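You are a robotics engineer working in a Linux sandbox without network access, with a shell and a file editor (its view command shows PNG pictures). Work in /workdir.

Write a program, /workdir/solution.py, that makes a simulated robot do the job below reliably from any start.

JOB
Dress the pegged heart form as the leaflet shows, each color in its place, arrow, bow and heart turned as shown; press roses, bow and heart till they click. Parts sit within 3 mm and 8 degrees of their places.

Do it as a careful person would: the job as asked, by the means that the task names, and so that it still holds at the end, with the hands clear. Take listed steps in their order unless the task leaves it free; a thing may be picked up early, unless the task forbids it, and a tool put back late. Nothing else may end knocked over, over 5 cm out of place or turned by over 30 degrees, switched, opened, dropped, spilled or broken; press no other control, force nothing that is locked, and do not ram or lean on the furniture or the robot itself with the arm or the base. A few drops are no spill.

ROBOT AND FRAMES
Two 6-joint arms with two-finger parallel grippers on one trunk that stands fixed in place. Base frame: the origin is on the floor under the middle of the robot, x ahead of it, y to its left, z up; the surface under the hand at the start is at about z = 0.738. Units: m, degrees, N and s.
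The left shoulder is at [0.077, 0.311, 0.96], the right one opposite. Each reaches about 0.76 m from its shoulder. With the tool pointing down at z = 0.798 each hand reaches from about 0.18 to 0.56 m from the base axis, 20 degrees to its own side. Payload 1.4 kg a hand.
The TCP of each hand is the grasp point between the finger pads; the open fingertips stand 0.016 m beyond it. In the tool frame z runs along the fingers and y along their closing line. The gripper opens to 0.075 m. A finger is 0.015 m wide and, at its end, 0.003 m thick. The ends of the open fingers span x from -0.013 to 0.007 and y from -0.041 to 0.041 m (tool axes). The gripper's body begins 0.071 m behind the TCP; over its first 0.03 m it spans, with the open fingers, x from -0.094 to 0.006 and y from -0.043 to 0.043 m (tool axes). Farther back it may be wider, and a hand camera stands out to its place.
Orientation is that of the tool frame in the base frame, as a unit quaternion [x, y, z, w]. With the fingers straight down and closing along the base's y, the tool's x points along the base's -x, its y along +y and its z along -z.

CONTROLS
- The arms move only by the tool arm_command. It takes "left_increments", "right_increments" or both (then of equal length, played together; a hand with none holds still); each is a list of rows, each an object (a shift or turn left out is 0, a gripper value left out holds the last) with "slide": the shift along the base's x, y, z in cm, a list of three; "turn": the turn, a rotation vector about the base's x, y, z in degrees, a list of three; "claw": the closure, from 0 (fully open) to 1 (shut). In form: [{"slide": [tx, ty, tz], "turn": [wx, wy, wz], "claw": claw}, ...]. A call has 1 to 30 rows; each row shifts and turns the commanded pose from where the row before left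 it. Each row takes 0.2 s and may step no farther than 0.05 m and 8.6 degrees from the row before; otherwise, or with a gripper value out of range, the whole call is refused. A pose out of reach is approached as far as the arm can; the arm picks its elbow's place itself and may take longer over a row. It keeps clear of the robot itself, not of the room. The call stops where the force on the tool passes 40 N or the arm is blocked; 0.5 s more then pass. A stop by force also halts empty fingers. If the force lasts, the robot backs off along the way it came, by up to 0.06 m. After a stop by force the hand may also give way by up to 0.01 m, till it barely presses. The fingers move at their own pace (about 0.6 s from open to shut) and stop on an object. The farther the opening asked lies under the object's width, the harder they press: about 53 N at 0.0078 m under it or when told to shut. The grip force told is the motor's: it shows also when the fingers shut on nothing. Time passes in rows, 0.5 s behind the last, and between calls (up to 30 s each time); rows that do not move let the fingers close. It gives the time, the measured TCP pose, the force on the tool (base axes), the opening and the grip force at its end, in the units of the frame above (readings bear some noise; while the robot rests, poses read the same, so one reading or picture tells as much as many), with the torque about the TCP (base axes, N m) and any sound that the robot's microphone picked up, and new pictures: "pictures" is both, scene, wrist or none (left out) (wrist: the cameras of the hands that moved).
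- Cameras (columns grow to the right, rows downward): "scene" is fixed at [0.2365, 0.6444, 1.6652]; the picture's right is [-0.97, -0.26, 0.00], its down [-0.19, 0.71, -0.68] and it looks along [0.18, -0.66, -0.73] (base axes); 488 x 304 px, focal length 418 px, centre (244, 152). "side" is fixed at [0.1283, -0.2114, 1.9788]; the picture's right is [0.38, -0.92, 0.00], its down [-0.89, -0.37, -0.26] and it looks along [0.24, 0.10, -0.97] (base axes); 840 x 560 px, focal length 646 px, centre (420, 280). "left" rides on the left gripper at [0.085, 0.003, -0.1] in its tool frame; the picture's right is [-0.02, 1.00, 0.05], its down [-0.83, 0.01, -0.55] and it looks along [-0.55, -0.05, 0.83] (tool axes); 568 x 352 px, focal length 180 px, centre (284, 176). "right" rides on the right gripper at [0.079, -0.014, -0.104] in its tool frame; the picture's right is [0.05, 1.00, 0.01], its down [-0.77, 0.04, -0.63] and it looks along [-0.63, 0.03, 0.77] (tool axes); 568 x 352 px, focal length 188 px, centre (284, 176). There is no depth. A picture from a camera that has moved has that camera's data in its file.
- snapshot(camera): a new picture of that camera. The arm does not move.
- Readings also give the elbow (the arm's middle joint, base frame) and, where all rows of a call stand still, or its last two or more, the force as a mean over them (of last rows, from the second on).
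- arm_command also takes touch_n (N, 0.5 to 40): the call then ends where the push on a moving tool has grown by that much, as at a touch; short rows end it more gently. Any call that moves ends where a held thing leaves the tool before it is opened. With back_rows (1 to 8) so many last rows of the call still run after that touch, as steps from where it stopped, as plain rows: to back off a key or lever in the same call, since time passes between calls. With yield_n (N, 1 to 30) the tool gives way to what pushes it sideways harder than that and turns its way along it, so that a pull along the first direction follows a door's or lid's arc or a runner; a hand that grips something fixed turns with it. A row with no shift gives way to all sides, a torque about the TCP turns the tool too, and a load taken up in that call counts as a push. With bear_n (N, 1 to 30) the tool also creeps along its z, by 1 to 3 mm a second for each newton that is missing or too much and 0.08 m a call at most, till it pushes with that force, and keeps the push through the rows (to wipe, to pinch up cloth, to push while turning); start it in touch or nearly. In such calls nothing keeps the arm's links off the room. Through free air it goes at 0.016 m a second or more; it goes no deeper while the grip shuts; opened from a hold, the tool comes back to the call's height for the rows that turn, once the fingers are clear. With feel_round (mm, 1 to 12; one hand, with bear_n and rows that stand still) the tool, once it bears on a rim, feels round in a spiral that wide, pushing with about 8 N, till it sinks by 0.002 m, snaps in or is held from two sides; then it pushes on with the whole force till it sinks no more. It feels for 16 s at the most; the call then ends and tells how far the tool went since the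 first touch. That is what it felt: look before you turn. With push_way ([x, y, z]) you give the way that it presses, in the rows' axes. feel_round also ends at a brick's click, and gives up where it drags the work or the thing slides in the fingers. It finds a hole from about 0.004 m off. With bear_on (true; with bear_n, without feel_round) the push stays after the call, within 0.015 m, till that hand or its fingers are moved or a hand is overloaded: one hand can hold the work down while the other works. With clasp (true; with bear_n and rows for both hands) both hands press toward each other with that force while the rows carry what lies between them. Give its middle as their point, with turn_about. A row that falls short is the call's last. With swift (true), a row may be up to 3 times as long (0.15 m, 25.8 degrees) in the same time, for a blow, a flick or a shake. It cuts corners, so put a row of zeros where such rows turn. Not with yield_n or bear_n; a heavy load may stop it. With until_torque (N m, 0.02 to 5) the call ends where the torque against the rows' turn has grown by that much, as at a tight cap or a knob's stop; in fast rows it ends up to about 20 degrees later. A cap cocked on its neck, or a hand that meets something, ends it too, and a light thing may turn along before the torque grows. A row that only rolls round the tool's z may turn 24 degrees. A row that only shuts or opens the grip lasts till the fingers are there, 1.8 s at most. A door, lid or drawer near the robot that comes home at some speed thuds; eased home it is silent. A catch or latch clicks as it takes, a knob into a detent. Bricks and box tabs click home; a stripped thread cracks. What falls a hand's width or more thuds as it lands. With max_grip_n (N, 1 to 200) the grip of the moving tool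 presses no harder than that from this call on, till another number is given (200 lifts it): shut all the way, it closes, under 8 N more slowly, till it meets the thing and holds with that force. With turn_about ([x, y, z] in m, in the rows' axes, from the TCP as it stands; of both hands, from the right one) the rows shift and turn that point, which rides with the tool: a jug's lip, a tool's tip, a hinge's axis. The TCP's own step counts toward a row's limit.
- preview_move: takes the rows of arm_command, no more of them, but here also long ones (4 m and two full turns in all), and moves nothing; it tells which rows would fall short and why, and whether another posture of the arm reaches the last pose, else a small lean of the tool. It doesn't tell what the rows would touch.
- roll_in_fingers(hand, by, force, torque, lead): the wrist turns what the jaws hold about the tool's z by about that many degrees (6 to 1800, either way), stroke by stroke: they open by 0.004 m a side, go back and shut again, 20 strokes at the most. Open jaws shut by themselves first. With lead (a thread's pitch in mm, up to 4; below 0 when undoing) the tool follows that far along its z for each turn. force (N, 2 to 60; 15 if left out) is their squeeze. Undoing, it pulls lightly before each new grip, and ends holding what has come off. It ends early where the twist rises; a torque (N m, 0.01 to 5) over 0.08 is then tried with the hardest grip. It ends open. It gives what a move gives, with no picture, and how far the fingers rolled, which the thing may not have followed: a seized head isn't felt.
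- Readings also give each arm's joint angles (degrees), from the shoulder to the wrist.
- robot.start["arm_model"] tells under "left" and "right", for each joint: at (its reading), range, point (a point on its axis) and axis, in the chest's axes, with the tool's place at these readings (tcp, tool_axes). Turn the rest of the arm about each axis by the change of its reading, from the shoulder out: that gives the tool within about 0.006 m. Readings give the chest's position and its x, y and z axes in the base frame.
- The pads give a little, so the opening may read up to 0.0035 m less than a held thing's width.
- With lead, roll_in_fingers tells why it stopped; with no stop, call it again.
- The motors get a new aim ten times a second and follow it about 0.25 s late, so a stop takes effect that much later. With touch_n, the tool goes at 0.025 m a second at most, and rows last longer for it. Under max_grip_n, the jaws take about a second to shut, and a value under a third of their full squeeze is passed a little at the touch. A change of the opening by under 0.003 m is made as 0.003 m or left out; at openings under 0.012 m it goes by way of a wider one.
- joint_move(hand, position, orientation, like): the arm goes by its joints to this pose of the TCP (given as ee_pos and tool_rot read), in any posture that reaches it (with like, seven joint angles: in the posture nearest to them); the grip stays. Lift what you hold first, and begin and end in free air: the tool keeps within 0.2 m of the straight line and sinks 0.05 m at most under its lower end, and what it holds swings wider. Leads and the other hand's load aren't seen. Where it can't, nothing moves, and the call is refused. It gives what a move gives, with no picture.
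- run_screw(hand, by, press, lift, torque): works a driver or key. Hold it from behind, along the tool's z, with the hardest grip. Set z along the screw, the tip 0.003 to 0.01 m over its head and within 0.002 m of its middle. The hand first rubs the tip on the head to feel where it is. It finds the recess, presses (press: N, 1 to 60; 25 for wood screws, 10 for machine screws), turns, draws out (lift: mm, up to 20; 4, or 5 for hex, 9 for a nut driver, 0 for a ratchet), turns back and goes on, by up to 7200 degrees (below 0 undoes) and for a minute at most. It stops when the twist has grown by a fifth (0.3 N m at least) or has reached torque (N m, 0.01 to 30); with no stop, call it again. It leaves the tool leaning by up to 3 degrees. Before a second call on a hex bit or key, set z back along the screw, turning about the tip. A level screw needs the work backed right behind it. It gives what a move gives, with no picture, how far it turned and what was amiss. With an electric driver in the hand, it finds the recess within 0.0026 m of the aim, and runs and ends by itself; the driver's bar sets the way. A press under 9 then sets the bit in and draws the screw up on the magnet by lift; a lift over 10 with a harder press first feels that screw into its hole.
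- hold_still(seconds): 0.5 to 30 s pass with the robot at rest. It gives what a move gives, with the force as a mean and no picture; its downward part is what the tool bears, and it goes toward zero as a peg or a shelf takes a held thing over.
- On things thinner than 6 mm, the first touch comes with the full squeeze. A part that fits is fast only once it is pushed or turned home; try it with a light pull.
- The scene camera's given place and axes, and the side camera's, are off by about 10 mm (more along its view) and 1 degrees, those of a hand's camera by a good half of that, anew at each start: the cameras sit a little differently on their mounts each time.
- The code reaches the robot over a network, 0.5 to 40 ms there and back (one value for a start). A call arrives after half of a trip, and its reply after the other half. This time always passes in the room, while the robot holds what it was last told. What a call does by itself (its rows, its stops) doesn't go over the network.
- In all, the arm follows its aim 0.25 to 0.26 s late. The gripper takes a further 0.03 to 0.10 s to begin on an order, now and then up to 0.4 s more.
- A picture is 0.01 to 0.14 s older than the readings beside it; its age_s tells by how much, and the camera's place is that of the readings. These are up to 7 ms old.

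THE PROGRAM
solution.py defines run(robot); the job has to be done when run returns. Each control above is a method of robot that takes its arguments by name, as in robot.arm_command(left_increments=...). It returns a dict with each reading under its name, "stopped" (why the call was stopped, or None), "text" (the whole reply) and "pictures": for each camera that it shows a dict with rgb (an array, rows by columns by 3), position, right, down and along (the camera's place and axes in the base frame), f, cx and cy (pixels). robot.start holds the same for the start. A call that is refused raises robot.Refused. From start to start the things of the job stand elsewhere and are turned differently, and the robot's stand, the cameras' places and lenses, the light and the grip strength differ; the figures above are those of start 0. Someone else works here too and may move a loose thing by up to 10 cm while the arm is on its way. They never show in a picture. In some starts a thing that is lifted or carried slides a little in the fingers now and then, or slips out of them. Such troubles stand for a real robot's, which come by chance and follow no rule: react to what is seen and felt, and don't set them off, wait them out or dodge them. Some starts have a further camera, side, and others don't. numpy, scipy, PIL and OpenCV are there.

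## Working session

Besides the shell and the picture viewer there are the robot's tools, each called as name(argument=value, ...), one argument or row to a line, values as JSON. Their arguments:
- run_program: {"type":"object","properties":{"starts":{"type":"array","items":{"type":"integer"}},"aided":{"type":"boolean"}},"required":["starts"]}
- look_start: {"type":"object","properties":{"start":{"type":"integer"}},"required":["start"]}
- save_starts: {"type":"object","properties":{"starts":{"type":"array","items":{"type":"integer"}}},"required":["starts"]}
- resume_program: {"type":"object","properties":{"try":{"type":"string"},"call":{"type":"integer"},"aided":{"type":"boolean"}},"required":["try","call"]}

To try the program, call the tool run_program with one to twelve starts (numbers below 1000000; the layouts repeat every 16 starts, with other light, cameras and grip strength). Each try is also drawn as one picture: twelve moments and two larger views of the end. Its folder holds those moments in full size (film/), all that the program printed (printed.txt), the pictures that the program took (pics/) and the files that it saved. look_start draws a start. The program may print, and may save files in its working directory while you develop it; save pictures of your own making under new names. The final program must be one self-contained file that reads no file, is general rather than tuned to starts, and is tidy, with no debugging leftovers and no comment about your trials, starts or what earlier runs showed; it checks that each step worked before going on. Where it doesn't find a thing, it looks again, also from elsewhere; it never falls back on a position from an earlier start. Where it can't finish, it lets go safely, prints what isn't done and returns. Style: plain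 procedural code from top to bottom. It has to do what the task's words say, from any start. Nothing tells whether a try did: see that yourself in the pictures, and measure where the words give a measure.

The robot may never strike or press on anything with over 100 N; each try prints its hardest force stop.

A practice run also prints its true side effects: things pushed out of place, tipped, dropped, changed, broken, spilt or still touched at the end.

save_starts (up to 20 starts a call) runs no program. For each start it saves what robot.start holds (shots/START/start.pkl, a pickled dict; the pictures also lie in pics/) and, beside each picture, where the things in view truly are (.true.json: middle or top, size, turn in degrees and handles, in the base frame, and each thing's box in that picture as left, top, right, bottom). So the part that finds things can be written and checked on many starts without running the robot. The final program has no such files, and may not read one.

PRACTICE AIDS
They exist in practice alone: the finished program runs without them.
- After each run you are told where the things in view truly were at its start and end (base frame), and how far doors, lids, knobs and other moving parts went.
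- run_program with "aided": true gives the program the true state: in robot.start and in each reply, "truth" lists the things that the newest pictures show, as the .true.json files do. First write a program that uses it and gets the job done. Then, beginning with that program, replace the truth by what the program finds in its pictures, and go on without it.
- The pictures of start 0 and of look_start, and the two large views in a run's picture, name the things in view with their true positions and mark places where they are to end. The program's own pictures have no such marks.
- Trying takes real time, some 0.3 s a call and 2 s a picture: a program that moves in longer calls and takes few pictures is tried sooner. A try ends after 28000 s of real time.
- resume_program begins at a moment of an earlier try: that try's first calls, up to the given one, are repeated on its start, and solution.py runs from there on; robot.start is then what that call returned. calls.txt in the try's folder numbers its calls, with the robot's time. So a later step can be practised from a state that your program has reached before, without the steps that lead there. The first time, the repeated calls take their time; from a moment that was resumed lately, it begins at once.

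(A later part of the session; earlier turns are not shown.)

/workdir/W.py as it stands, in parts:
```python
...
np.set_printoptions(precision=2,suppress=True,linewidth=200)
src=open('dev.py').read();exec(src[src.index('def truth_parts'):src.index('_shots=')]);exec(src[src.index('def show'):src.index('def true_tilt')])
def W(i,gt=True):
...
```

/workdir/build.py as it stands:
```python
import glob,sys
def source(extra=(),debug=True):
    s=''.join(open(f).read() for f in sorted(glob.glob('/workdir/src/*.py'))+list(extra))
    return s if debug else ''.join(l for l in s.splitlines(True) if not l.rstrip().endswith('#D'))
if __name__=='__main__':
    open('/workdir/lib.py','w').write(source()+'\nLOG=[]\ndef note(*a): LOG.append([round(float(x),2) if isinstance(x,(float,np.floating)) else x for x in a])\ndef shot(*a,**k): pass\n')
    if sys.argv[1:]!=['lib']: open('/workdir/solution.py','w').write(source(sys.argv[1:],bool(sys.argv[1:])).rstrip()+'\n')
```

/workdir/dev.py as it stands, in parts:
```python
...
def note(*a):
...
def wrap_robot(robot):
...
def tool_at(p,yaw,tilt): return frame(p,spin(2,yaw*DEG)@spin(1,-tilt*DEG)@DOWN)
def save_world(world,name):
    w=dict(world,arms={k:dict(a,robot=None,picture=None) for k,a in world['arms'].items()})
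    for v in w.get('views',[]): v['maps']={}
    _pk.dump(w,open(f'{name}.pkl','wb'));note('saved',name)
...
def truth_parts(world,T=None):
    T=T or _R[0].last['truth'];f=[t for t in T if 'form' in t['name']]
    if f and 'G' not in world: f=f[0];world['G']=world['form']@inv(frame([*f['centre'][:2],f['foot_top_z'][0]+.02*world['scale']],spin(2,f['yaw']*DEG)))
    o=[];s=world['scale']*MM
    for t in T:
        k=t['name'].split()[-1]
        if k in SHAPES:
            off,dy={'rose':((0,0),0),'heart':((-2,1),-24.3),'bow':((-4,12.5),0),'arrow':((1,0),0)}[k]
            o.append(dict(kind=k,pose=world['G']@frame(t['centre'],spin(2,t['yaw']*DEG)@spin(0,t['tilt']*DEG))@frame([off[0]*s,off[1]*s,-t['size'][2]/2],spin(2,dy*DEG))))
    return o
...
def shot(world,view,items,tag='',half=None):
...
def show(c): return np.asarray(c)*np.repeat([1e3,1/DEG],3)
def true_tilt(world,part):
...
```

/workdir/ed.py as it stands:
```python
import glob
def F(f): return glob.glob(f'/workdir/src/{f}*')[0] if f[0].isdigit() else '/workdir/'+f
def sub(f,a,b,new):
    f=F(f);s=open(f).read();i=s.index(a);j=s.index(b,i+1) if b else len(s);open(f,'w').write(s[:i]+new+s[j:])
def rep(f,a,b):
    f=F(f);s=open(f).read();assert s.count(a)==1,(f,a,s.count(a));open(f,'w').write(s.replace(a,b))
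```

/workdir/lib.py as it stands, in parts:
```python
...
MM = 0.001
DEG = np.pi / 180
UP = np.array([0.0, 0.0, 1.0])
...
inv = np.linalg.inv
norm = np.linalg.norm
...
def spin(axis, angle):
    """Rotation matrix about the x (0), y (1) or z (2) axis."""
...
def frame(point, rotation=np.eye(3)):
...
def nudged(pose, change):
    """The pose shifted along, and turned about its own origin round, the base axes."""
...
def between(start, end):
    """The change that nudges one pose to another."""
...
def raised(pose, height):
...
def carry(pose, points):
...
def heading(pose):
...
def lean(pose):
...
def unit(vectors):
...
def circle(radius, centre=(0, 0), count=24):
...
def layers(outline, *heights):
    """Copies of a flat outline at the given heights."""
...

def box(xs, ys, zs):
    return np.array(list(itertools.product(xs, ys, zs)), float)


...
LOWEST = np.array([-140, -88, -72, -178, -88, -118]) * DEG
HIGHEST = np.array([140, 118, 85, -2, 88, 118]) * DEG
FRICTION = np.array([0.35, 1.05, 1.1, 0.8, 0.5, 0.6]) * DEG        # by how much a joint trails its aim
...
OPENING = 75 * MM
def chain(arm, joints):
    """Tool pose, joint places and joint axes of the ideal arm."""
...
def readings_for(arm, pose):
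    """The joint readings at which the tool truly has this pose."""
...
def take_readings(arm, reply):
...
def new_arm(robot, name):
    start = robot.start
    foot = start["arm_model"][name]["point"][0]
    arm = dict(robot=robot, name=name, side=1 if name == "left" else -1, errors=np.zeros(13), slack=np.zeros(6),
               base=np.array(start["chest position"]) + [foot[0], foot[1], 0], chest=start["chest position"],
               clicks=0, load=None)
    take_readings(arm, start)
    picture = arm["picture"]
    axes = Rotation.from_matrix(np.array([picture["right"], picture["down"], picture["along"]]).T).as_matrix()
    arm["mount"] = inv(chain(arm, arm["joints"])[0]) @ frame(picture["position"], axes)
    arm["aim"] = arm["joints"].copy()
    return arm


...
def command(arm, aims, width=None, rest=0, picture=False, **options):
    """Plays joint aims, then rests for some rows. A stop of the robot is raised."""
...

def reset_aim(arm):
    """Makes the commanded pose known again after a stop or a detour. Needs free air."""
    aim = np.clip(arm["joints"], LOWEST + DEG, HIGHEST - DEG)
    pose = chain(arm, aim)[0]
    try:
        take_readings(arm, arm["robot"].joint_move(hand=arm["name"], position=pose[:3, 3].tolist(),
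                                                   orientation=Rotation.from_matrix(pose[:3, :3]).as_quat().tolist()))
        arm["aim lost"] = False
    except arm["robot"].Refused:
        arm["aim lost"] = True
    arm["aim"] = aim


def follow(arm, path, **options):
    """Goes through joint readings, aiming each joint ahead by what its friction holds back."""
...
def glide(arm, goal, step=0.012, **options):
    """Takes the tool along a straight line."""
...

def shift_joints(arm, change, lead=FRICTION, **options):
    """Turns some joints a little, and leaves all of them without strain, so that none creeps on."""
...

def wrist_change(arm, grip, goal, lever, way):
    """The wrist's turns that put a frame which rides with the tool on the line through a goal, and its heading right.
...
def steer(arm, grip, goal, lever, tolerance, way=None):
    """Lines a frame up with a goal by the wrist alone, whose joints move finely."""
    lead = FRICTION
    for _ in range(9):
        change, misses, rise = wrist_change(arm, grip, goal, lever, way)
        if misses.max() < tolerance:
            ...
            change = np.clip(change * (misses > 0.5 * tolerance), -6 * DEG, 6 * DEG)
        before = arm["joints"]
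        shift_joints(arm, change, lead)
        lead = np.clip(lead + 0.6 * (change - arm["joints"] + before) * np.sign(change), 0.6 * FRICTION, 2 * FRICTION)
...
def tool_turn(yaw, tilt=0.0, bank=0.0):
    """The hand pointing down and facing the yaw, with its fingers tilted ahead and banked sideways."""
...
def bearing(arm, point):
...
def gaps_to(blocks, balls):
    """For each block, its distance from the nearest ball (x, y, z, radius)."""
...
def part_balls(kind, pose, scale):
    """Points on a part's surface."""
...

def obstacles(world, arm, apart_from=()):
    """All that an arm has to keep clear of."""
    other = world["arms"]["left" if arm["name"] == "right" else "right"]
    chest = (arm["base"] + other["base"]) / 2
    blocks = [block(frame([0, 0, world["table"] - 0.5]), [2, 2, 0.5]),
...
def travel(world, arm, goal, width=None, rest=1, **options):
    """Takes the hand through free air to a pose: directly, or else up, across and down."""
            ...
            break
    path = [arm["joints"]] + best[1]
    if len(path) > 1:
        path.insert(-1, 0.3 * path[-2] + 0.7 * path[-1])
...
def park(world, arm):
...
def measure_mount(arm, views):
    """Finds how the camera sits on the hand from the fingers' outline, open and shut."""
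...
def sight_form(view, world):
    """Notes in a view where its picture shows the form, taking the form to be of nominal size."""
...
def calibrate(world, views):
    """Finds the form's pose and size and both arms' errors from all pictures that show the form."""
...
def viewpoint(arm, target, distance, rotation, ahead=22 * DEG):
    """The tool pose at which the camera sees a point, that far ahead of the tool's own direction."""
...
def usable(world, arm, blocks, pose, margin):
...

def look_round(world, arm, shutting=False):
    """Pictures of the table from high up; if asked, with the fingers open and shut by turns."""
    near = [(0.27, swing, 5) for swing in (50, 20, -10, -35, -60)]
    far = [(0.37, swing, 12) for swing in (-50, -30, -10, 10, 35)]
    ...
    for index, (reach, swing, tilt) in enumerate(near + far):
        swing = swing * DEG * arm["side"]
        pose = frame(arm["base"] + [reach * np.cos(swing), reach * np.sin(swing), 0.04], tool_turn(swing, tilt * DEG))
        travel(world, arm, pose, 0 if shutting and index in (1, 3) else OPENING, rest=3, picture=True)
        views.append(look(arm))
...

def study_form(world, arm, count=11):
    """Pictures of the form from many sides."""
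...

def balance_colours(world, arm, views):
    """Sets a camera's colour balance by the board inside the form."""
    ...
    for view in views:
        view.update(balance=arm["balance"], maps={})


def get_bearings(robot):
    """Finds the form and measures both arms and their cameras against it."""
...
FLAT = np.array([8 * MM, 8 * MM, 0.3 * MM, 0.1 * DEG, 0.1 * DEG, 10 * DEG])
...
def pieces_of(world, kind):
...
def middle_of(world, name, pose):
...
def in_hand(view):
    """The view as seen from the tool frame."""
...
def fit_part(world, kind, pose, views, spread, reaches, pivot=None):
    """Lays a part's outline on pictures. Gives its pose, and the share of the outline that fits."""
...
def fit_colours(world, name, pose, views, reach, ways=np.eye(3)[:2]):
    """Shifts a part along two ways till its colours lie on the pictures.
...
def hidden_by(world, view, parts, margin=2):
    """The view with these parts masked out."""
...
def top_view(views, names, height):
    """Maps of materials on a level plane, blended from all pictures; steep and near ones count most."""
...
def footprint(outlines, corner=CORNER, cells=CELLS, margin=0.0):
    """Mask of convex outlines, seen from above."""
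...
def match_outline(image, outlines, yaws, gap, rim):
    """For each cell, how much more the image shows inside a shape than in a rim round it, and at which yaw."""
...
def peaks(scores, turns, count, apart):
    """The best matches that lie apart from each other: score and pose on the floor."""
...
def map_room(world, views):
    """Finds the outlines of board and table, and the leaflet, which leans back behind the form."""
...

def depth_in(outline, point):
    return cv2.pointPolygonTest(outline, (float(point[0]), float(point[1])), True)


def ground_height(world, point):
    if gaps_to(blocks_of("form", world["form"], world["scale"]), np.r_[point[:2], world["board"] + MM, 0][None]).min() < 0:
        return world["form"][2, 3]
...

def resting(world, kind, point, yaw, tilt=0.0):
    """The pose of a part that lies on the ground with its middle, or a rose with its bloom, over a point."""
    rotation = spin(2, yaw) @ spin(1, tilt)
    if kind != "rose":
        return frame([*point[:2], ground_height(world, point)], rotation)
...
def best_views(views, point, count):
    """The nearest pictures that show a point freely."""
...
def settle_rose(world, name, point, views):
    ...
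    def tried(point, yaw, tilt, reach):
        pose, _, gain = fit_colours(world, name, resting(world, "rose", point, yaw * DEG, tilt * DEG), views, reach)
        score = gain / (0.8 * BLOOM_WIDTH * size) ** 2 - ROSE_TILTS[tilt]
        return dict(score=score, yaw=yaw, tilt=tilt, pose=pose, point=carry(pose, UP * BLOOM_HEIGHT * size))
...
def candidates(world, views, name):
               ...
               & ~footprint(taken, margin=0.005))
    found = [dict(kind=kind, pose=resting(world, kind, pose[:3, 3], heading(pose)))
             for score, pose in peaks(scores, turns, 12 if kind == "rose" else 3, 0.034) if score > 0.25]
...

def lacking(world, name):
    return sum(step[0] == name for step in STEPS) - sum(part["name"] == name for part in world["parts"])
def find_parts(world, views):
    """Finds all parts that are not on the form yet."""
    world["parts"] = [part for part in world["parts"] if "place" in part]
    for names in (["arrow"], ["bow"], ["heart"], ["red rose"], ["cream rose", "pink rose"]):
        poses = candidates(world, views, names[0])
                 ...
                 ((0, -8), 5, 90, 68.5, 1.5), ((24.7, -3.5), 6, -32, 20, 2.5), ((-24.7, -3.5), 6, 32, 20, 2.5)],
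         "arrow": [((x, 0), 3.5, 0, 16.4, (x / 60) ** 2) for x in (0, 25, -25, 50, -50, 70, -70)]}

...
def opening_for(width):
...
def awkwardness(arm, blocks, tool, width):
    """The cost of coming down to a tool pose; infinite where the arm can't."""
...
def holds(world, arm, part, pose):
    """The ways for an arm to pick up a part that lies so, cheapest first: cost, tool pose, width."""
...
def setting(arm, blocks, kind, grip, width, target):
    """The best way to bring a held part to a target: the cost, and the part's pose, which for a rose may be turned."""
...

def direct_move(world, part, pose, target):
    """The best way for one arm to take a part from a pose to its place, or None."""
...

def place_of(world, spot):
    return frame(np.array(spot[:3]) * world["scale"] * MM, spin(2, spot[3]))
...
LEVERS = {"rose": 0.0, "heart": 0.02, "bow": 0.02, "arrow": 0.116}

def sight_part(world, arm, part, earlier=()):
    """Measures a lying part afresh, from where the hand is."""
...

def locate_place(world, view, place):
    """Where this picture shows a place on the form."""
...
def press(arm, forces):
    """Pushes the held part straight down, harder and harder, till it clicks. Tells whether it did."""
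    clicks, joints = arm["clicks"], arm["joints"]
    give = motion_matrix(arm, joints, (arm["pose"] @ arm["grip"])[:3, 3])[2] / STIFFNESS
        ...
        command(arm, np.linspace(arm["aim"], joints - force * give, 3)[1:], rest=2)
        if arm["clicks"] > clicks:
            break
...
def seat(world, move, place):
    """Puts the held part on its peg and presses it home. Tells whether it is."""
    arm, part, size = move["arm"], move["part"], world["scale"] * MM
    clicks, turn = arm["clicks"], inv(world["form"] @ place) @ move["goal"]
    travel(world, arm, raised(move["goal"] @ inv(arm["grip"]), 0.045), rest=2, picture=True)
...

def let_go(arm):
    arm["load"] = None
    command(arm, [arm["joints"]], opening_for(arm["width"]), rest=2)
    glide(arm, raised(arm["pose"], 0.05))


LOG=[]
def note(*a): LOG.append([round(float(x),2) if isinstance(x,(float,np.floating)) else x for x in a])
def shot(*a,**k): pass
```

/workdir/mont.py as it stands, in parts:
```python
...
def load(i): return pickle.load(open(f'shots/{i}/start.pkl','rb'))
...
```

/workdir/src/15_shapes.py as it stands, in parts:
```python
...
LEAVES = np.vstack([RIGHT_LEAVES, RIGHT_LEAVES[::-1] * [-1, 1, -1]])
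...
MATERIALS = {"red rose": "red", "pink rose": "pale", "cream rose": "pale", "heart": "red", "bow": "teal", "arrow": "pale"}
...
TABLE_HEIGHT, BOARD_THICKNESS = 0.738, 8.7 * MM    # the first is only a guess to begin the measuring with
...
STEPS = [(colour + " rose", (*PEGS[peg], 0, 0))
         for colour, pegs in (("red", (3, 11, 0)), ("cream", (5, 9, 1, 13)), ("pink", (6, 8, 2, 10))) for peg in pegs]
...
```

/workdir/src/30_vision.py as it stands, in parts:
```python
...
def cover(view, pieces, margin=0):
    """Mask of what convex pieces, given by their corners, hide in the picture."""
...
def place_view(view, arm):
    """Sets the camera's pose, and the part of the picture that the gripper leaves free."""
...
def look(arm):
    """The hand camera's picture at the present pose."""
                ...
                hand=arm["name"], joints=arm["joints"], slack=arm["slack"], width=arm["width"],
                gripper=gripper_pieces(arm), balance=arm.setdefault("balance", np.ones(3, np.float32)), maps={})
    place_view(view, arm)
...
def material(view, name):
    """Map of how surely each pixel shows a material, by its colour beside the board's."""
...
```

```bash
cd /workdir && python3 - <<'E'
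from ed import *
# ---- arm
sub('20','def reset_aim(','def follow(','''def reset_aim(arm):
    """Makes the commanded pose known again after a stop."""
    arm["aim"] = np.clip(arm["joints"], LOWEST + DEG, HIGHEST - DEG)
    pose = chain(arm, arm["aim"])[0]
    try:
        take_readings(arm, arm["robot"].joint_move(hand=arm["name"], position=pose[:3, 3].tolist(),
                                                   orientation=Rotation.from_matrix(pose[:3, :3]).as_quat().tolist()))
    except arm["robot"].Refused:
        arm["aim"] = arm["joints"].copy()


''')
rep('20','''            arm["aim"] = arm["joints"].copy()
            raise''','''            reset_aim(arm)
            raise''')
rep('20','clicks=0, load=None)','clicks=0, load=None, lead=np.array([FRICTION, FRICTION]), balance=np.ones(3, np.float32))')
rep('30','balance=arm.setdefault("balance", np.ones(3, np.float32))','balance=arm["balance"]')
sub('20','def shift_joints(','def wrist_change(','''def shift_joints(arm, change):
    """Turns some joints a little, and leaves all of them without strain, so that none creeps on.

    Learns by how much each joint has to be led in each direction."""
    goal, way = arm["joints"] + change, (np.int32(change > 0), np.arange(6))
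    command(arm, [goal + np.sign(change) * arm["lead"][way]] * 3 + [goal])
    short = (goal - arm["joints"]) * np.sign(change)
    arm["lead"][way] = np.clip(arm["lead"][way] + np.where(short > 0.7 * abs(change), 0.1 * DEG, 0) + 0.5 * short,
                               0.4 * FRICTION, 2.2 * FRICTION)


''')
sub('20','''    lead = FRICTION
    for _ in range(9):''','''        change, misses, rise''','''    arm["lead"] = (arm["lead"] + FRICTION) / 2
    for _ in range(10):
''')
sub('20','''        before = arm["joints"]
        shift_joints''',None,'''        shift_joints(arm, change)
''')
rep('25','''    path = [arm["joints"]] + best[1]
''','''    if best[0] < 0:
        raise RuntimeError("the arm's way is not free")
    path = [arm["joints"]] + best[1]
''')
rep('25','''def obstacles(''','''def other_arm(world, arm):
    return world["arms"]["left" if arm["name"] == "right" else "right"]


def obstacles(''')
rep('25','''    other = world["arms"]["left" if arm["name"] == "right" else "right"]
''','''    other = other_arm(world, arm)
''')
# ---- survey
sub('45','def study_form(','def balance_colours(','''def take_pictures(world, arm, poses):
    views = []
    park(world, other_arm(world, arm))
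    while poses:
        nearest = np.argmin([np.abs(readings_for(arm, pose) - arm["joints"]).max() for pose in poses])
        travel(world, arm, poses.pop(nearest), OPENING, rest=3, picture=True)
        views.append(look(arm))
    return views


def study(world, arm, point, scatter, count):
    """Pictures of a spot from several sides."""
    chance, blocks, poses = world["chance"], obstacles(world, arm, [other_arm(world, arm)]), []
    for _ in range(3000):
        target = point + np.r_[chance.uniform(-scatter, scatter, 2), 0]
        turn = tool_turn(*(chance.uniform([-70, -20, -22], [70, 35, 22]) * DEG + [bearing(arm, target), 0, 0]))
        pose = viewpoint(arm, target, chance.uniform(0.22, 0.45), turn)
        unknown = "leaflet" not in world and carry(inv(world["form"]), pose[:3, 3])[1] > 0.06
        if pose[2, 3] > world["form"][2, 3] + 0.09 and not unknown and usable(world, arm, blocks, pose, 0.03):
            poses.append(pose)
        if len(poses) == 2 * count:
            break
    return take_pictures(world, arm, sorted(poses, key=lambda pose: norm(pose[:3, 3] - point))[:count])


def survey(world):
    """Pictures of the board and its surroundings, each time from somewhere else."""
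    views = []
    for arm in world["arms"].values():
        blocks, poses = obstacles(world, arm, [other_arm(world, arm)]), []
        for reach, tilt, shown in ((0.24, -16, 0.22), (0.36, 12, 0.47)):
            for swing in (np.arange(-80, 60, 26) + world["chance"].uniform(0, 26)) * DEG:
                ahead = spin(2, swing)[:, 0]
                pose = frame(arm["base"] + reach * ahead + 0.02 * UP, tool_turn(swing, tilt * DEG))
                near = depth_in(world["board outline"], arm["base"] + shown * ahead) > -0.13
                if near and usable(world, arm, blocks, pose, 0.03):
                    poses.append(pose)
        views += take_pictures(world, arm, poses)
    return views


''')
sub('45','def get_bearings(',None,'''def get_bearings(world):
    """Finds the form and measures both arms and their cameras against it. Gives all the pictures."""
    arms, views = list(world["arms"].values()), []
    for arm in arms:
        seen = look_round(world, arm)
        measure_mount(arm, seen)
        for view in seen:
            place_view(view, arm)
        views += seen
    if not sum(sight_form(view, world) for view in views):
        views += [view for arm in arms for view in look_round(world, arm, 12)]
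        if not sum(sight_form(view, world) for view in views):
            raise RuntimeError("the form is not in sight")
    for arm in reversed(arms):
        calibrate(world, views)
        seen = study(world, arm, world["form"][:3, 3], 0.06, 11)
        for view in seen:
            sight_form(view, world)
        views += seen
    world["misfit"] = calibrate(world, views)
    world["table"] = world["board"] - BOARD_THICKNESS
    for arm in arms:
        balance_colours(world, arm, views)
    return views
''')
rep('45','''def look_round(world, arm, shutting=False):
    """Pictures of the table from high up; if asked, with the fingers open and shut by turns."""
''','''def look_round(world, arm, aside=0):
    """Pictures of the table from high up, two of them with the fingers shut."""
    park(world, other_arm(world, arm))
''')
rep('45','swing = swing * DEG * arm["side"]','swing = (swing + aside) * DEG * arm["side"]')
rep('45','0 if shutting and index','0 if index')
sub('55','def depth_in(','def ground_height(','')
rep('10','def box(','''def depth_in(outline, point):
    """How far a point lies inside an outline, seen from above."""
    return cv2.pointPolygonTest(outline, (float(point[0]), float(point[1])), True)


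def box(''')
# ---- finding
sub('55','def resting(','''    if kind != "rose":''','''def resting(world, kind, point, rotation):
    """The pose of a part that touches the ground, with its middle, or a rose with its bloom, over a point."""
''')
rep('55','''        pose, _, gain = fit_colours(world, name, resting(world, "rose", point, yaw * DEG, tilt * DEG), views, reach)
''','''        pose = resting(world, "rose", point, spin(2, yaw * DEG) @ spin(1, tilt * DEG))
        pose, _, gain = fit_colours(world, name, pose, views, reach)
''')
rep('55','resting(world, kind, pose[:3, 3], heading(pose))','resting(world, kind, pose[:3, 3], pose[:3, :3])')
rep('55','''    """Finds all parts that are not on the form yet."""
    world["parts"] = [part for part in world["parts"] if "place" in part]
''','''    """Finds the parts whose whereabouts are not known."""
''')
rep('55','def lacking(','''def loose_parts(world):
    return [part for part in world["parts"] if "place" not in part]


def forget(world, parts):
    world["parts"] = [part for part in world["parts"] if not any(part is each for each in parts)]


def lacking(''')
open(F('55'),'a').write('''

def look_again(world, parts):
    """Searches for these parts anew, from close by where the first of them was."""
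    point = middle_of(world, parts[0]["name"], parts[0]["pose"])
    arm = min(world["arms"].values(), key=lambda arm: abs(norm((point - arm["base"])[:2]) - 0.35))
    views = study(world, arm, point, 0.02, 4)
    forget(world, parts)
    known = len(world["parts"])
    find_parts(world, views)
    for part in world["parts"][known:]:
        part["seen close"] = norm(part["pose"][:3, 3] - point) < 0.06


def find_form_again(world, views):
    """Corrects the form's pose, in case that it was moved."""
    size = world["scale"] * MM
    leaves = [layers(circle(1) * [14, 7] @ spin(2, slant * DEG)[:2, :2].T + [x, y], 0) * size for x, y, slant in LEAVES]
    scores, turns = match_outline(top_view(views, ["socket"], world["form"][2, 3])[0], leaves,
                                  heading(world["form"]) + np.arange(-45, 46, 1.5) * DEG, 0.003, 0.006)
    scores *= footprint([world["form"][None, :3, 3]], margin=0.15)
    score, pose = next(peaks(scores, turns, 1, 0))
    change = between(world["form"], raised(pose, world["form"][2, 3]))
    note("form again", score, show(change))  #D
    if score > 0.15 and (norm(change[:3]) > 5 * MM or abs(change[5]) > 2 * DEG):
        move_form(world, nudged(world["form"], change))


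def move_form(world, pose):
    world["form"] = pose
    for part in world["parts"]:
        if "place" in part:
            part["pose"] = pose @ part["place"]


def take_stock(world):
    """Looks over the whole table and finds the form and all loose parts anew."""
    views = survey(world)
    find_form_again(world, views)
    forget(world, loose_parts(world))
    for part in world["parts"]:
        seen = best_views(views, middle_of(world, part["name"], part["pose"]), 4)
        note("mounted", part["name"], fit_colours(world, part["name"], part["pose"], seen, 0.006)[1])  #D
        if seen and fit_colours(world, part["name"], part["pose"], seen, 0.006)[1] < -0.1:
            forget(world, [part])
    find_parts(world, views)
''')
# ---- planning
sub('60','def direct_move(','def place_of(','''def slant_of(grip):
    """The hand's tilt at which a rose that it holds so is upright."""
    return np.arctan2(-grip[0, 2], -grip[2, 2])


def direct_move(world, part, pose, target):
    """The best way for one arm to take a part from a pose to its place, or None."""
    moves = []
    for arm in world["arms"].values() if lean(pose) < 15 * DEG else ():
        blocks = obstacles(world, arm, (part, *world["arms"].values()))
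        for cost, tool, width in holds(world, arm, part, pose):
            grip = inv(tool) @ pose
            if part["kind"] == "rose":
                # The camera has to see the socket under the bloom.
                slant = slant_of(grip) / DEG
                cost += ((slant - 22) / (18 if slant > 22 else 10)) ** 2 if 3 < slant < 50 else np.inf
            if part["kind"] == "arrow":
                # The camera should look down on the nearer hole.
                cost += ((grip[0, 3] + 0.045) / 0.04) ** 2
            if cost < min([move["cost"] for move in moves], default=np.inf):
                extra, goal = setting(arm, blocks, part["kind"], grip, width, target)
                if extra < np.inf:
                    moves.append(dict(cost=cost + extra, arm=arm, part=part, grip=grip, width=width, goal=goal))
    return min(moves, key=lambda move: move["cost"], default=None)


def free_spots(world, part):
    """Level poses on the board or the table with room round them for this part, in random order."""
    kind, chance = part["kind"], world["chance"]
    blocks = obstacles(world, world["arms"]["left"], (part, *world["arms"].values()))[1:]
    low, high = world["board outline"].min(0) - 0.12, world["board outline"].max(0) + 0.12
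    for _ in range(4000):
        pose = resting(world, kind, np.r_[chance.uniform(low, high), 0], spin(2, chance.uniform(0, 2 * np.pi)))
        balls = part_balls(kind, pose, world["scale"])
        rim = cv2.convexHull(np.float32(balls[:, :2]))[:, 0]
        depths = np.array([depth_in(world["board outline"], point) for point in rim])
        if ((depths.min() > 0.012 or depths.max() < -0.012) and gaps_to(blocks, balls).min() > 0.022
                and min(depth_in(world["table outline"], point) for point in rim) > 0.05):
            yield pose


def laying(world, arm, blocks, part, grip, width, spot, upset):
    """The best way to set a held part down at a spot: the cost, its pose when let go, and that in which it will lie.

    A rose is set upright; one that is upset is turned far enough to tip onto its side."""
    if part["kind"] != "rose":
        return awkwardness(arm, blocks, spot @ inv(grip), width), spot, spot
    slant, ways = slant_of(grip), [(np.inf, spot, spot)]
    tilts = np.sign(slant) * np.array([48, 42, 36, 30]) * DEG if upset else [slant - np.clip(slant, -6 * DEG, 6 * DEG)]
    for tilt, turn in itertools.product(tilts, np.arange(-100, 101, 25) * DEG):
        pose = resting(world, "rose", spot[:3, 3], tool_turn(bearing(arm, spot[:3, 3]) + turn, tilt) @ grip[:3, :3])
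        if lean(pose) < 103 * DEG:
            cost = awkwardness(arm, blocks, raised(pose, 2 * MM) @ inv(grip), width) + (lean(pose) / (80 * DEG)) ** 6
            tipped = spin(2, np.arctan2(pose[1, 2], pose[0, 2])) @ spin(1, 62 * DEG)
            ways.append((cost, pose, resting(world, "rose", spot[:3, 3], tipped) if upset else spot))
    return min(ways, key=lambda way: way[0])


def onward_cost(world, part, pose, target):
    """How hard it will be to go on with a part that lies so."""
    if lean(pose) > 15 * DEG:
        return min([cost + (slant_of(inv(tool) @ pose) / (30 * DEG)) ** 2 for arm in world["arms"].values()
                    for cost, tool, _ in holds(world, arm, part, pose)], default=np.inf)
    move = direct_move(world, part, pose, target)
    if move:
        return move["cost"]
    off = between(pose, target)
    return 30 + 30 * norm(off[:3]) + 10 * abs(off[5]) * (part["kind"] != "rose")


def relay_move(world, part, target):
    """The best way to put a part down where it can be taken better, or None. It may be in a hand already."""
    upset, takings, moves = lean(part["pose"]) > 115 * DEG, [], []
    for arm in world["arms"].values():
        blocks = obstacles(world, arm, (part, *world["arms"].values()))
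        if arm["load"] is part:
            takings = [(0, arm, blocks, arm["grip"], arm["width"])]
            upset = part["kind"] == "rose" and abs(slant_of(arm["grip"])) > 70 * DEG
            break
        takings += [(cost, arm, blocks, inv(tool) @ part["pose"], width)
                    for cost, tool, width in holds(world, arm, part, part["pose"])[:25]]
    for spot in itertools.islice(free_spots(world, part), 250 if takings else 0):
        best = dict(cost=np.inf)
        for cost, arm, blocks, grip, width in sorted(takings, key=lambda taking: taking[0]):
            if cost + 1 < best["cost"] and norm((spot[:3, 3] - arm["base"])[:2]) < 0.66:
                extra, goal, rest = laying(world, arm, blocks, part, grip, width, spot, upset)
                if cost + extra < best["cost"]:
                    best = dict(cost=cost + extra, arm=arm, part=part, grip=grip, width=width, goal=goal, rest=rest)
        least = min([move["cost"] for move in moves], default=np.inf)
        if best["cost"] < np.inf:
            best["cost"] += 2 * norm(spot[:3, 3] - part["pose"][:3, 3])
            best["cost"] += onward_cost(world, part, best["rest"], target) if best["cost"] < least else 0
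            moves.append(best)
        if len(moves) > 20 and least < 25:
            break
    return min([move for move in moves if move["cost"] < np.inf], key=lambda move: move["cost"], default=None)


''')
rep('60','''(x / 60) ** 2) for x in (0, 25, -25, 50, -50, 70, -70)]''','''0) for x in (0, 25, -25, 45, -45, 65, -65)]''')
# ---- handling
sub('70','def sight_part(','def locate_place(','''def unhidden(world, view, part):
    """The view without the parts that stand in front of this one, or that look like it."""
    def distance(each):
        return norm(each["pose"][:2, 3] - view["camera"][:2, 3])
    return hidden_by(world, view, [each for each in world["parts"] if each is not part and each["kind"] != "arrow" and (
        distance(each) < distance(part) or MATERIALS[each["name"]] == MATERIALS[part["name"]])], 1)


def sight_part(world, view, part, reach):
    """Measures a lying part afresh. Tells whether it still lies there."""
    view = unhidden(world, view, part)
    rough, agreement, _ = fit_colours(world, part["name"], part["pose"], [view], reach)
    pose, share = fit_part(world, part["kind"], rough, [view], FLAT / 2, (4, 2.5, 1.5))
    note("sight", show(between(part["pose"], rough))[:2], agreement, show(between(rough, pose))[[0, 1, 5]], share)  #D
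    shot(world, view, [(part["kind"], pose)], "sight")  #D
    if agreement > 0.15:
        part["pose"] = pose if share > 0.4 and lean(pose) < 15 * DEG else rough
    return agreement > 0.15


def vanished(world, view):
    """The loose parts in whose places the picture shows bare ground."""
    masks = [cover(view, [carry(part["pose"], corners) for _, corners in pieces_of(world, part["kind"])]) * view["free"]
             for part in loose_parts(world)]
    return [part for part, mask in zip(loose_parts(world), masks)
            if best_views([view], middle_of(world, part["name"], part["pose"]), 1)
            and (material(view, "ground") * mask).sum() > 0.8 * mask.sum() + 30]


def check_grip(world, arm):
    """Measures how the part sits in the fingers. Gives the picture."""
    view, part = look(arm), arm["load"]
    upward = arm["pose"][2, :3]
    ahead = unit(np.cross([0, 1, 0], upward))
    pivot = frame([0, 0, 0], np.array([ahead, np.cross(upward, ahead), upward]).T)
    spread = np.array([3 * MM, 3 * MM, 0.1 * MM, DEG, DEG, 0.01 * DEG])
    if part["kind"] != "rose":
        spread = np.array([3 * MM, 3 * MM, 0.3 * MM, 2 * DEG, 1 * DEG, 6 * DEG])
    rough, agreement, _ = fit_colours(world, part["name"], arm["grip"], [in_hand(view)], 0.012, pivot[:3, :2].T)
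    grip, share = max((fit_part(world, part["kind"], start, [in_hand(view)], spread, (4, 2.5, 1.5), pivot)
                       for start in (arm["grip"], rough)), key=lambda fit: fit[1])
    note("grip", show(between(inv(pivot) @ arm["grip"], inv(pivot) @ rough))[:2], agreement, show(between(inv(pivot) @ arm["grip"], inv(pivot) @ grip)), share, arm["width"], true_tilt(world, part))  #D
    if arm["width"] < 8 * MM:
        raise RuntimeError("the part has left the fingers")
    arm["grip"], part["pose"] = grip, arm["pose"] @ grip
    return view


def pick(world, move):
    """Picks a part up. Tells whether it lay as expected; if not, it has been looked for again."""
    arm, part = move["arm"], move["part"]
    park(world, other_arm(world, arm))
    travel(world, arm, raised(part["pose"] @ inv(move["grip"]), 0.05), opening_for(move["width"]), 2, picture=True)
    for height, reach in ((0.025, 0.016), (0, 0.008), (None, 0.008)):
        view = look(arm)
        gone = vanished(world, view) if sight_part(world, view, part, reach) else [part]
        if gone:
            note("GONE", [each["name"] for each in gone])  #D
            look_again(world, gone)
            return False
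        if height is not None:
            glide(arm, raised(part["pose"] @ inv(move["grip"]), height), 0.007, rest=2, picture=True)
    goal = part["pose"] @ inv(move["grip"])
    note("down", show(between(goal, arm["pose"])))  #D
    steer(arm, np.eye(4), goal, LEVERS[part["kind"]] / 3, 1.0 * MM, goal[:3, 2])
    command(arm, [arm["joints"]], 0, rest=3, picture=True)
    if abs(arm["width"] + MM - move["width"]) > 7 * MM:
        note("width", arm["width"], move["width"])  #D
        raise RuntimeError("the fingers did not close on the " + part["name"])
    arm.update(load=part, grip=inv(arm["pose"]) @ part["pose"], clicks=0)
    check_grip(world, arm)
    glide(arm, raised(arm["pose"], 0.04))
    return True


''')
rep('70','''    clicks, joints = arm["clicks"], arm["joints"]''','''    joints = arm["joints"]''')
rep('70','''    clicks, turn = arm["clicks"], inv(''','''    turn = inv(''')
s=open(F('70')).read().replace('arm["clicks"] > clicks','arm["clicks"] > 0');open(F('70'),'w').write(s)
sub('70','def let_go(',None,'''def let_go(arm):
    arm["load"] = None
    command(arm, [arm["joints"]], opening_for(arm["width"]), rest=2)
    glide(arm, raised(arm["pose"], 0.05), rest=1, picture=True)


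def set_down(world, move):
    """Puts the held part down on the board or the table, and sees how it has come to lie."""
    arm, part = move["arm"], move["part"]
    tool = move["goal"] @ inv(move["grip"])
    travel(world, arm, raised(tool, 0.04), rest=2, picture=True)
    check_grip(world, arm)
    for step in (0.007, 0.003):
        gap = part_balls(part["kind"], part["pose"], world["scale"])[:, 2].min() - ground_height(world, tool[:3, 3])
        if gap > 2 * MM:
            glide(arm, frame([*tool[:2, 3], arm["pose"][2, 3] - gap], tool[:3, :3]), step, rest=1)
    note("set down", show(between(move["goal"], part["pose"])), arm["force"])  #D
    let_go(arm)
    part["pose"] = move["rest"]
    if lean(part["pose"]) > 15 * DEG or not sight_part(world, look(arm), part, 0.016):
        look_again(world, [part])
''')
E
cat > src/80_job.py <<'E'


# ---------------------------------------------------------------- the job

def is_done(world, step):
    return any(part.get("step") == step for part in world["parts"])


def make_way(world, parts, target):
    """Brings one of these parts to where it can be taken better, or else clears a neighbour away."""
    neighbours = [each for each in loose_parts(world) if each["name"] != parts[0]["name"]
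                  and norm(each["pose"][:3, 3] - parts[0]["pose"][:3, 3]) < 0.11]
    for part in parts + sorted(neighbours, key=lambda each: norm(each["pose"][:3, 3] - parts[0]["pose"][:3, 3])):
        move = relay_move(world, part, target)
        if move:
            note("===== relay", describe(move), move["goal"][:2, 3] * 100, lean(move["goal"]) / DEG)  #D
            if pick(world, move):
                set_down(world, move)
            return
    raise RuntimeError("no way to take the " + parts[0]["name"])


def work_on(world, step):
    """Does the next thing that a step of the leaflet needs."""
    name, place = step[0], place_of(world, step[1])
    parts = [part for part in loose_parts(world) if part["name"] == name]
    if not parts:
        raise RuntimeError("no " + name + " in sight")
    doubtful = [part for part in parts if lean(part["pose"]) > 15 * DEG and not part.get("seen close")]
    moves = [direct_move(world, part, part["pose"], world["form"] @ place) for part in parts]
    move = min(filter(None, moves), key=lambda move: move["cost"], default=None)
    move and note("=====", describe(move))  #D
    if move is None and doubtful:
        look_again(world, doubtful[:1])
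    elif move is None:
        make_way(world, parts, world["form"] @ place)
    elif pick(world, move):
        if not seat(world, move, place):
            raise RuntimeError("the " + name + " does not go home")
        move["part"].update(step=step, place=place)
        let_go(move["arm"])
        move["part"]["pose"] = world["form"] @ place


def free_hands(world):
    """Puts down what a hand still holds, and lifts the hands clear."""
    for arm in world["arms"].values():
        part = arm["load"]
        if part and "place" not in part and arm["width"] > 8 * MM and not arm["clicks"]:
            glide(arm, raised(arm["pose"], 0.04))
            move = relay_move(world, part, world["form"])
            if move:
                set_down(world, move)
        if arm["load"] or arm["pose"][2, 3] < world["table"] + 0.09:
            let_go(arm)


def do_step(world, step):
    """Works on a step till it is done, taking stock after every mishap."""
    mishaps, shaken = 0, False
    for _ in range(20):
        if is_done(world, step) or mishaps > 5:
            return
        try:
            if shaken:
                free_hands(world)
                take_stock(world)
                shaken = False
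            save_world(world)  #D
            work_on(world, step)
        except world["mishaps"] as mishap:
            print("Trying again:", mishap)
            note("MISHAP", mishap)  #D
            mishaps, shaken = mishaps + 1, True


def run(robot):
    robot = wrap_robot(robot)  #D
    world = dict(arms={name: new_arm(robot, name) for name in ("left", "right")}, furniture=[], parts=[],
                 form=frame([0, 0, TABLE_HEIGHT + 0.028]), table=TABLE_HEIGHT + 0.04,
                 chance=np.random.default_rng(1), mishaps=(RuntimeError, robot.Refused))
    views = get_bearings(world)
    map_room(world, views)
    find_parts(world, views)
    for step in STEPS:
        do_step(world, step)
    for arm in world["arms"].values():
        park(world, arm)
E
python3 - <<'E'
from ed import *
sub('dev.py','def save_world','def truth_parts','''def save_world(world):
    w=dict(world,arms={k:dict(a,robot=None,picture=None) for k,a in world['arms'].items()},mishaps=None)
    _pk.dump(w,open(f'w{_R[0].n}.pkl','wb'))
def load_world(robot,path):
    w=_pk.load(open(path,'rb'));w['mishaps']=(RuntimeError,robot.Refused);w.setdefault('chance',np.random.default_rng(1))
    for a in w['arms'].values(): a['robot']=robot;a.setdefault('lead',np.array([FRICTION,FRICTION]))
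    return w
def describe(m):
    a=m['arm'];T=m['part']['pose']@inv(m['grip']);U=m['goal']@inv(m['grip'])
    return f"{m['part']['name']} {m['part']['pose'][:2,3]*100} {a['name'][0].upper()} tilt{np.degrees(np.arcsin(-T[2,0])):.0f}>{np.degrees(np.arcsin(-U[2,0])):.0f} roll{readings_for(a,T)[5]/DEG:.0f}>{readings_for(a,U)[5]/DEG:.0f}"+(f" w{m['width']/MM:.0f} x{inv(m['grip'])[0,3]/MM:.0f} bank{np.degrees(np.arcsin(T[2,1])):.0f}" if m['part']['kind']!='rose' else '')+f" ={m['cost']:.1f}"
''')
rep('dev.py',"'heart':((-2,1),-24.3)","'heart':((0,0),-24.3)")
E
cat > res.sh <<'E'
# usage: res.sh WORLDFILE CALL [first:last steps]
cat > e_res.py <<X
def run(robot):
    robot=wrap_robot(robot);robot.n=$2;world=load_world(robot,'/workdir/$1')
    for step in STEPS[${3:-:}]: do_step(world,step)
    for arm in world["arms"].values(): park(world, arm)
X
python3 build.py dev.py e_res.py
E
sed -i "s/exec(src\[src.index('def truth_parts')/exec(src[src.index('def describe')/" W.py
python3 build.py lib; python3 q8.py $(seq 0 7) > o1 & python3 q8.py $(seq 8 15) > o2; wait; cat o1 o2 | sed 's/arrow.*rose/rose/' | awk '{print $1,$2,$3,$4,$5,$6,$7,$8}' | tr '\n' ';'
cat > q12.py <<'E'
from W import *
for i in map(int,sys.argv[1:]):
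    w=pickle.load(open(f'worlds/{i}.pkl','rb'));w['chance']=np.random.default_rng(1);print('##',i)
    for name,spot in STEPS:
        C=[p for p in loose_parts(w) if p['name']==name];Q=w['form']@place_of(w,spot);p=C[0];rel=False
        for k in range(4):
            M=[m for p in C if (m:=direct_move(w,p,p['pose'],Q))]
            if M:
                m=min(M,key=lambda m:m['cost']);p=m['part']
                if m['cost']>7 or rel: print('  ',describe(m))
                break
            t=time.time();rel=True
            for p in C:
                m=relay_move(w,p,Q)
                if m: break
            if not m: print('   NO',name,p['pose'][:2,3],round(time.time()-t));break
            print('   relay',describe(m),round(lean(m['goal'])/DEG),round(time.time()-t),'s');p['pose']=m['rest']
        p['pose']=Q;p['place']=place_of(w,spot)
E
python3 q12.py $(seq 0 7) > o1 & python3 q12.py $(seq 8 15) > o2; wait; cat o1 o2
```

```text
0 14 14 rose[5. 0. 0.] | [0.83];1 14 14 rose[8. 1. 0.] | [0.97];2 14 14 rose[5. 0. 0.] | [0.8];3 14 14 rose[4. 1. 0.] | [0.85];4 14 14 rose[5. 0. 0.] | [0.89];5 14 15 rose[7. 1. 0.] | [0.67];6 14 14 rose[6. 0. 0.] | [0.91];7 14 14 rose[3. 0. 0.] | [0.81];8 14 14 rose[7. 1. 0.] | [0.9];9 14 14 rose[4. 1. 0.] | [0.92];10 14 14 rose[3. 1. 0.] | [0.77];11 14 14 rose[5. 0. 0.] | [0.92];12 14 14 rose[20. 10. 62.] | [0.91];13 14 14 rose[4. 1. 0.] | [0.66];14 14 14 rose[7. 1. 0.] | [0.95];15 14 14 rose[5. 1. 0.] | [0.93];## 0
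## 1
   relay pink rose [63.74 10.6 ] L tilt48>42 roll-0>-1 =1.0 6 5 s
   pink rose [44.23  0.58] R tilt20>20 roll-13>-43 =0.6
## 2
   relay cream rose [64.36  8.33] L tilt45>39 roll-26>-0 =2.3 6 5 s
   cream rose [52.34  2.42] R tilt25>25 roll-2>-32 =0.8
## 3
   relay pink rose [39.1  36.22] L tilt48>-48 roll1>40 =4.4 84 16 s
   relay pink rose [35.76 22.29] R tilt48>-8 roll-3>44 =1.6 6 6 s
   pink rose [27.53  9.53] L tilt20>20 roll-13>16 =0.9
## 4
## 5
## 6
   arrow [ 62.16 -45.81] R tilt45>45 roll75>-92 w17 x-48 bank-3 =7.5
   relay bow [ 62.23 -29.78] R tilt35>35 roll66>20 w22 x-0 bank-0 =45.6 0 6 s
   relay bow [40.43 12.22] L tilt5>5 roll-57>-35 w22 x0 bank-0 =40.0 0 13 s
   relay bow [34.7  1.9] L tilt5>5 roll-35>-55 w22 x0 bank-0 =38.5 0 11 s
   relay bow [52.28 16.77] L tilt5>5 roll-55>-47 w22 x-0 bank-0 =38.2 0 11 s
## 7
## 8
   relay red rose [19.09 27.25] L tilt-20>-14 roll27>22 =2.1 6 6 s
   red rose [38.32 37.41] L tilt20>20 roll2>1 =0.7
   relay bow [ 66.71 -15.57] R tilt30>30 roll-7>-11 w70 x0 bank0 =7.0 0 3 s
   bow [36.6  23.25] L tilt25>25 roll-25>-21 w21 x0 bank0 =3.1
## 9
## 10
   NO pink rose [ 0.17 -0.03] 0
## 11
   relay cream rose [25.9  27.41] L tilt-45>48 roll24>-2 =5.9 87 13 s
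   relay cream rose [32.34 17.2 ] L tilt0>56 roll-2>-1 =1.2 6 6 s
   cream rose [39.12  7.8 ] R tilt20>20 roll-0>14 =0.6
   bow [ 60.97 -35.44] R tilt35>35 roll79>67 w21 x0 bank-0 =7.8
## 12
   relay red rose [42.83 14.81] L tilt48>-48 roll2>42 =4.4 84 15 s
   relay red rose [38.28 21.54] R tilt48>-8 roll-1>21 =2.8 6 6 s
   red rose [ 42.02 -11.33] R tilt20>20 roll15>-62 =1.6
   relay cream rose [56.75  9.02] L tilt48>-8 roll1>-42 =1.8 6 9 s
   cream rose [32.39 -1.1 ] R tilt20>20 roll-0>31 =0.8
## 13
   relay red rose [36.26 12.09] L tilt48>-48 roll-4>32 =4.7 84 21 s
   relay red rose [31.06 19.06] R tilt45>-11 roll-14>-65 =4.9 6 7 s
   red rose [39.49  1.2 ] L tilt45>45 roll-5>-66 =3.7
   relay cream rose [52.4   8.89] L tilt48>-48 roll-4>34 =5.2 84 16 s
   relay cream rose [30.23 13.34] R tilt45>-11 roll-23>-20 =3.2 6 7 s
   cream rose [36.13 -7.52] R tilt15>15 roll0>29 =1.9
   NO arrow [ 0.22 -0.75] 0
## 14
## 15
   relay arrow [ 51.93 -60.03] R tilt27>30 roll-14>68 w16 x65 bank1 =7.3 0 8 s
   arrow [ 59.24 -53.23] R tilt-20>-20 roll-112>-52 w16 x-0 bank-0 =5.0
```

```bash
cd /workdir && python3 build.py dev.py
```

```text
(no output)
```

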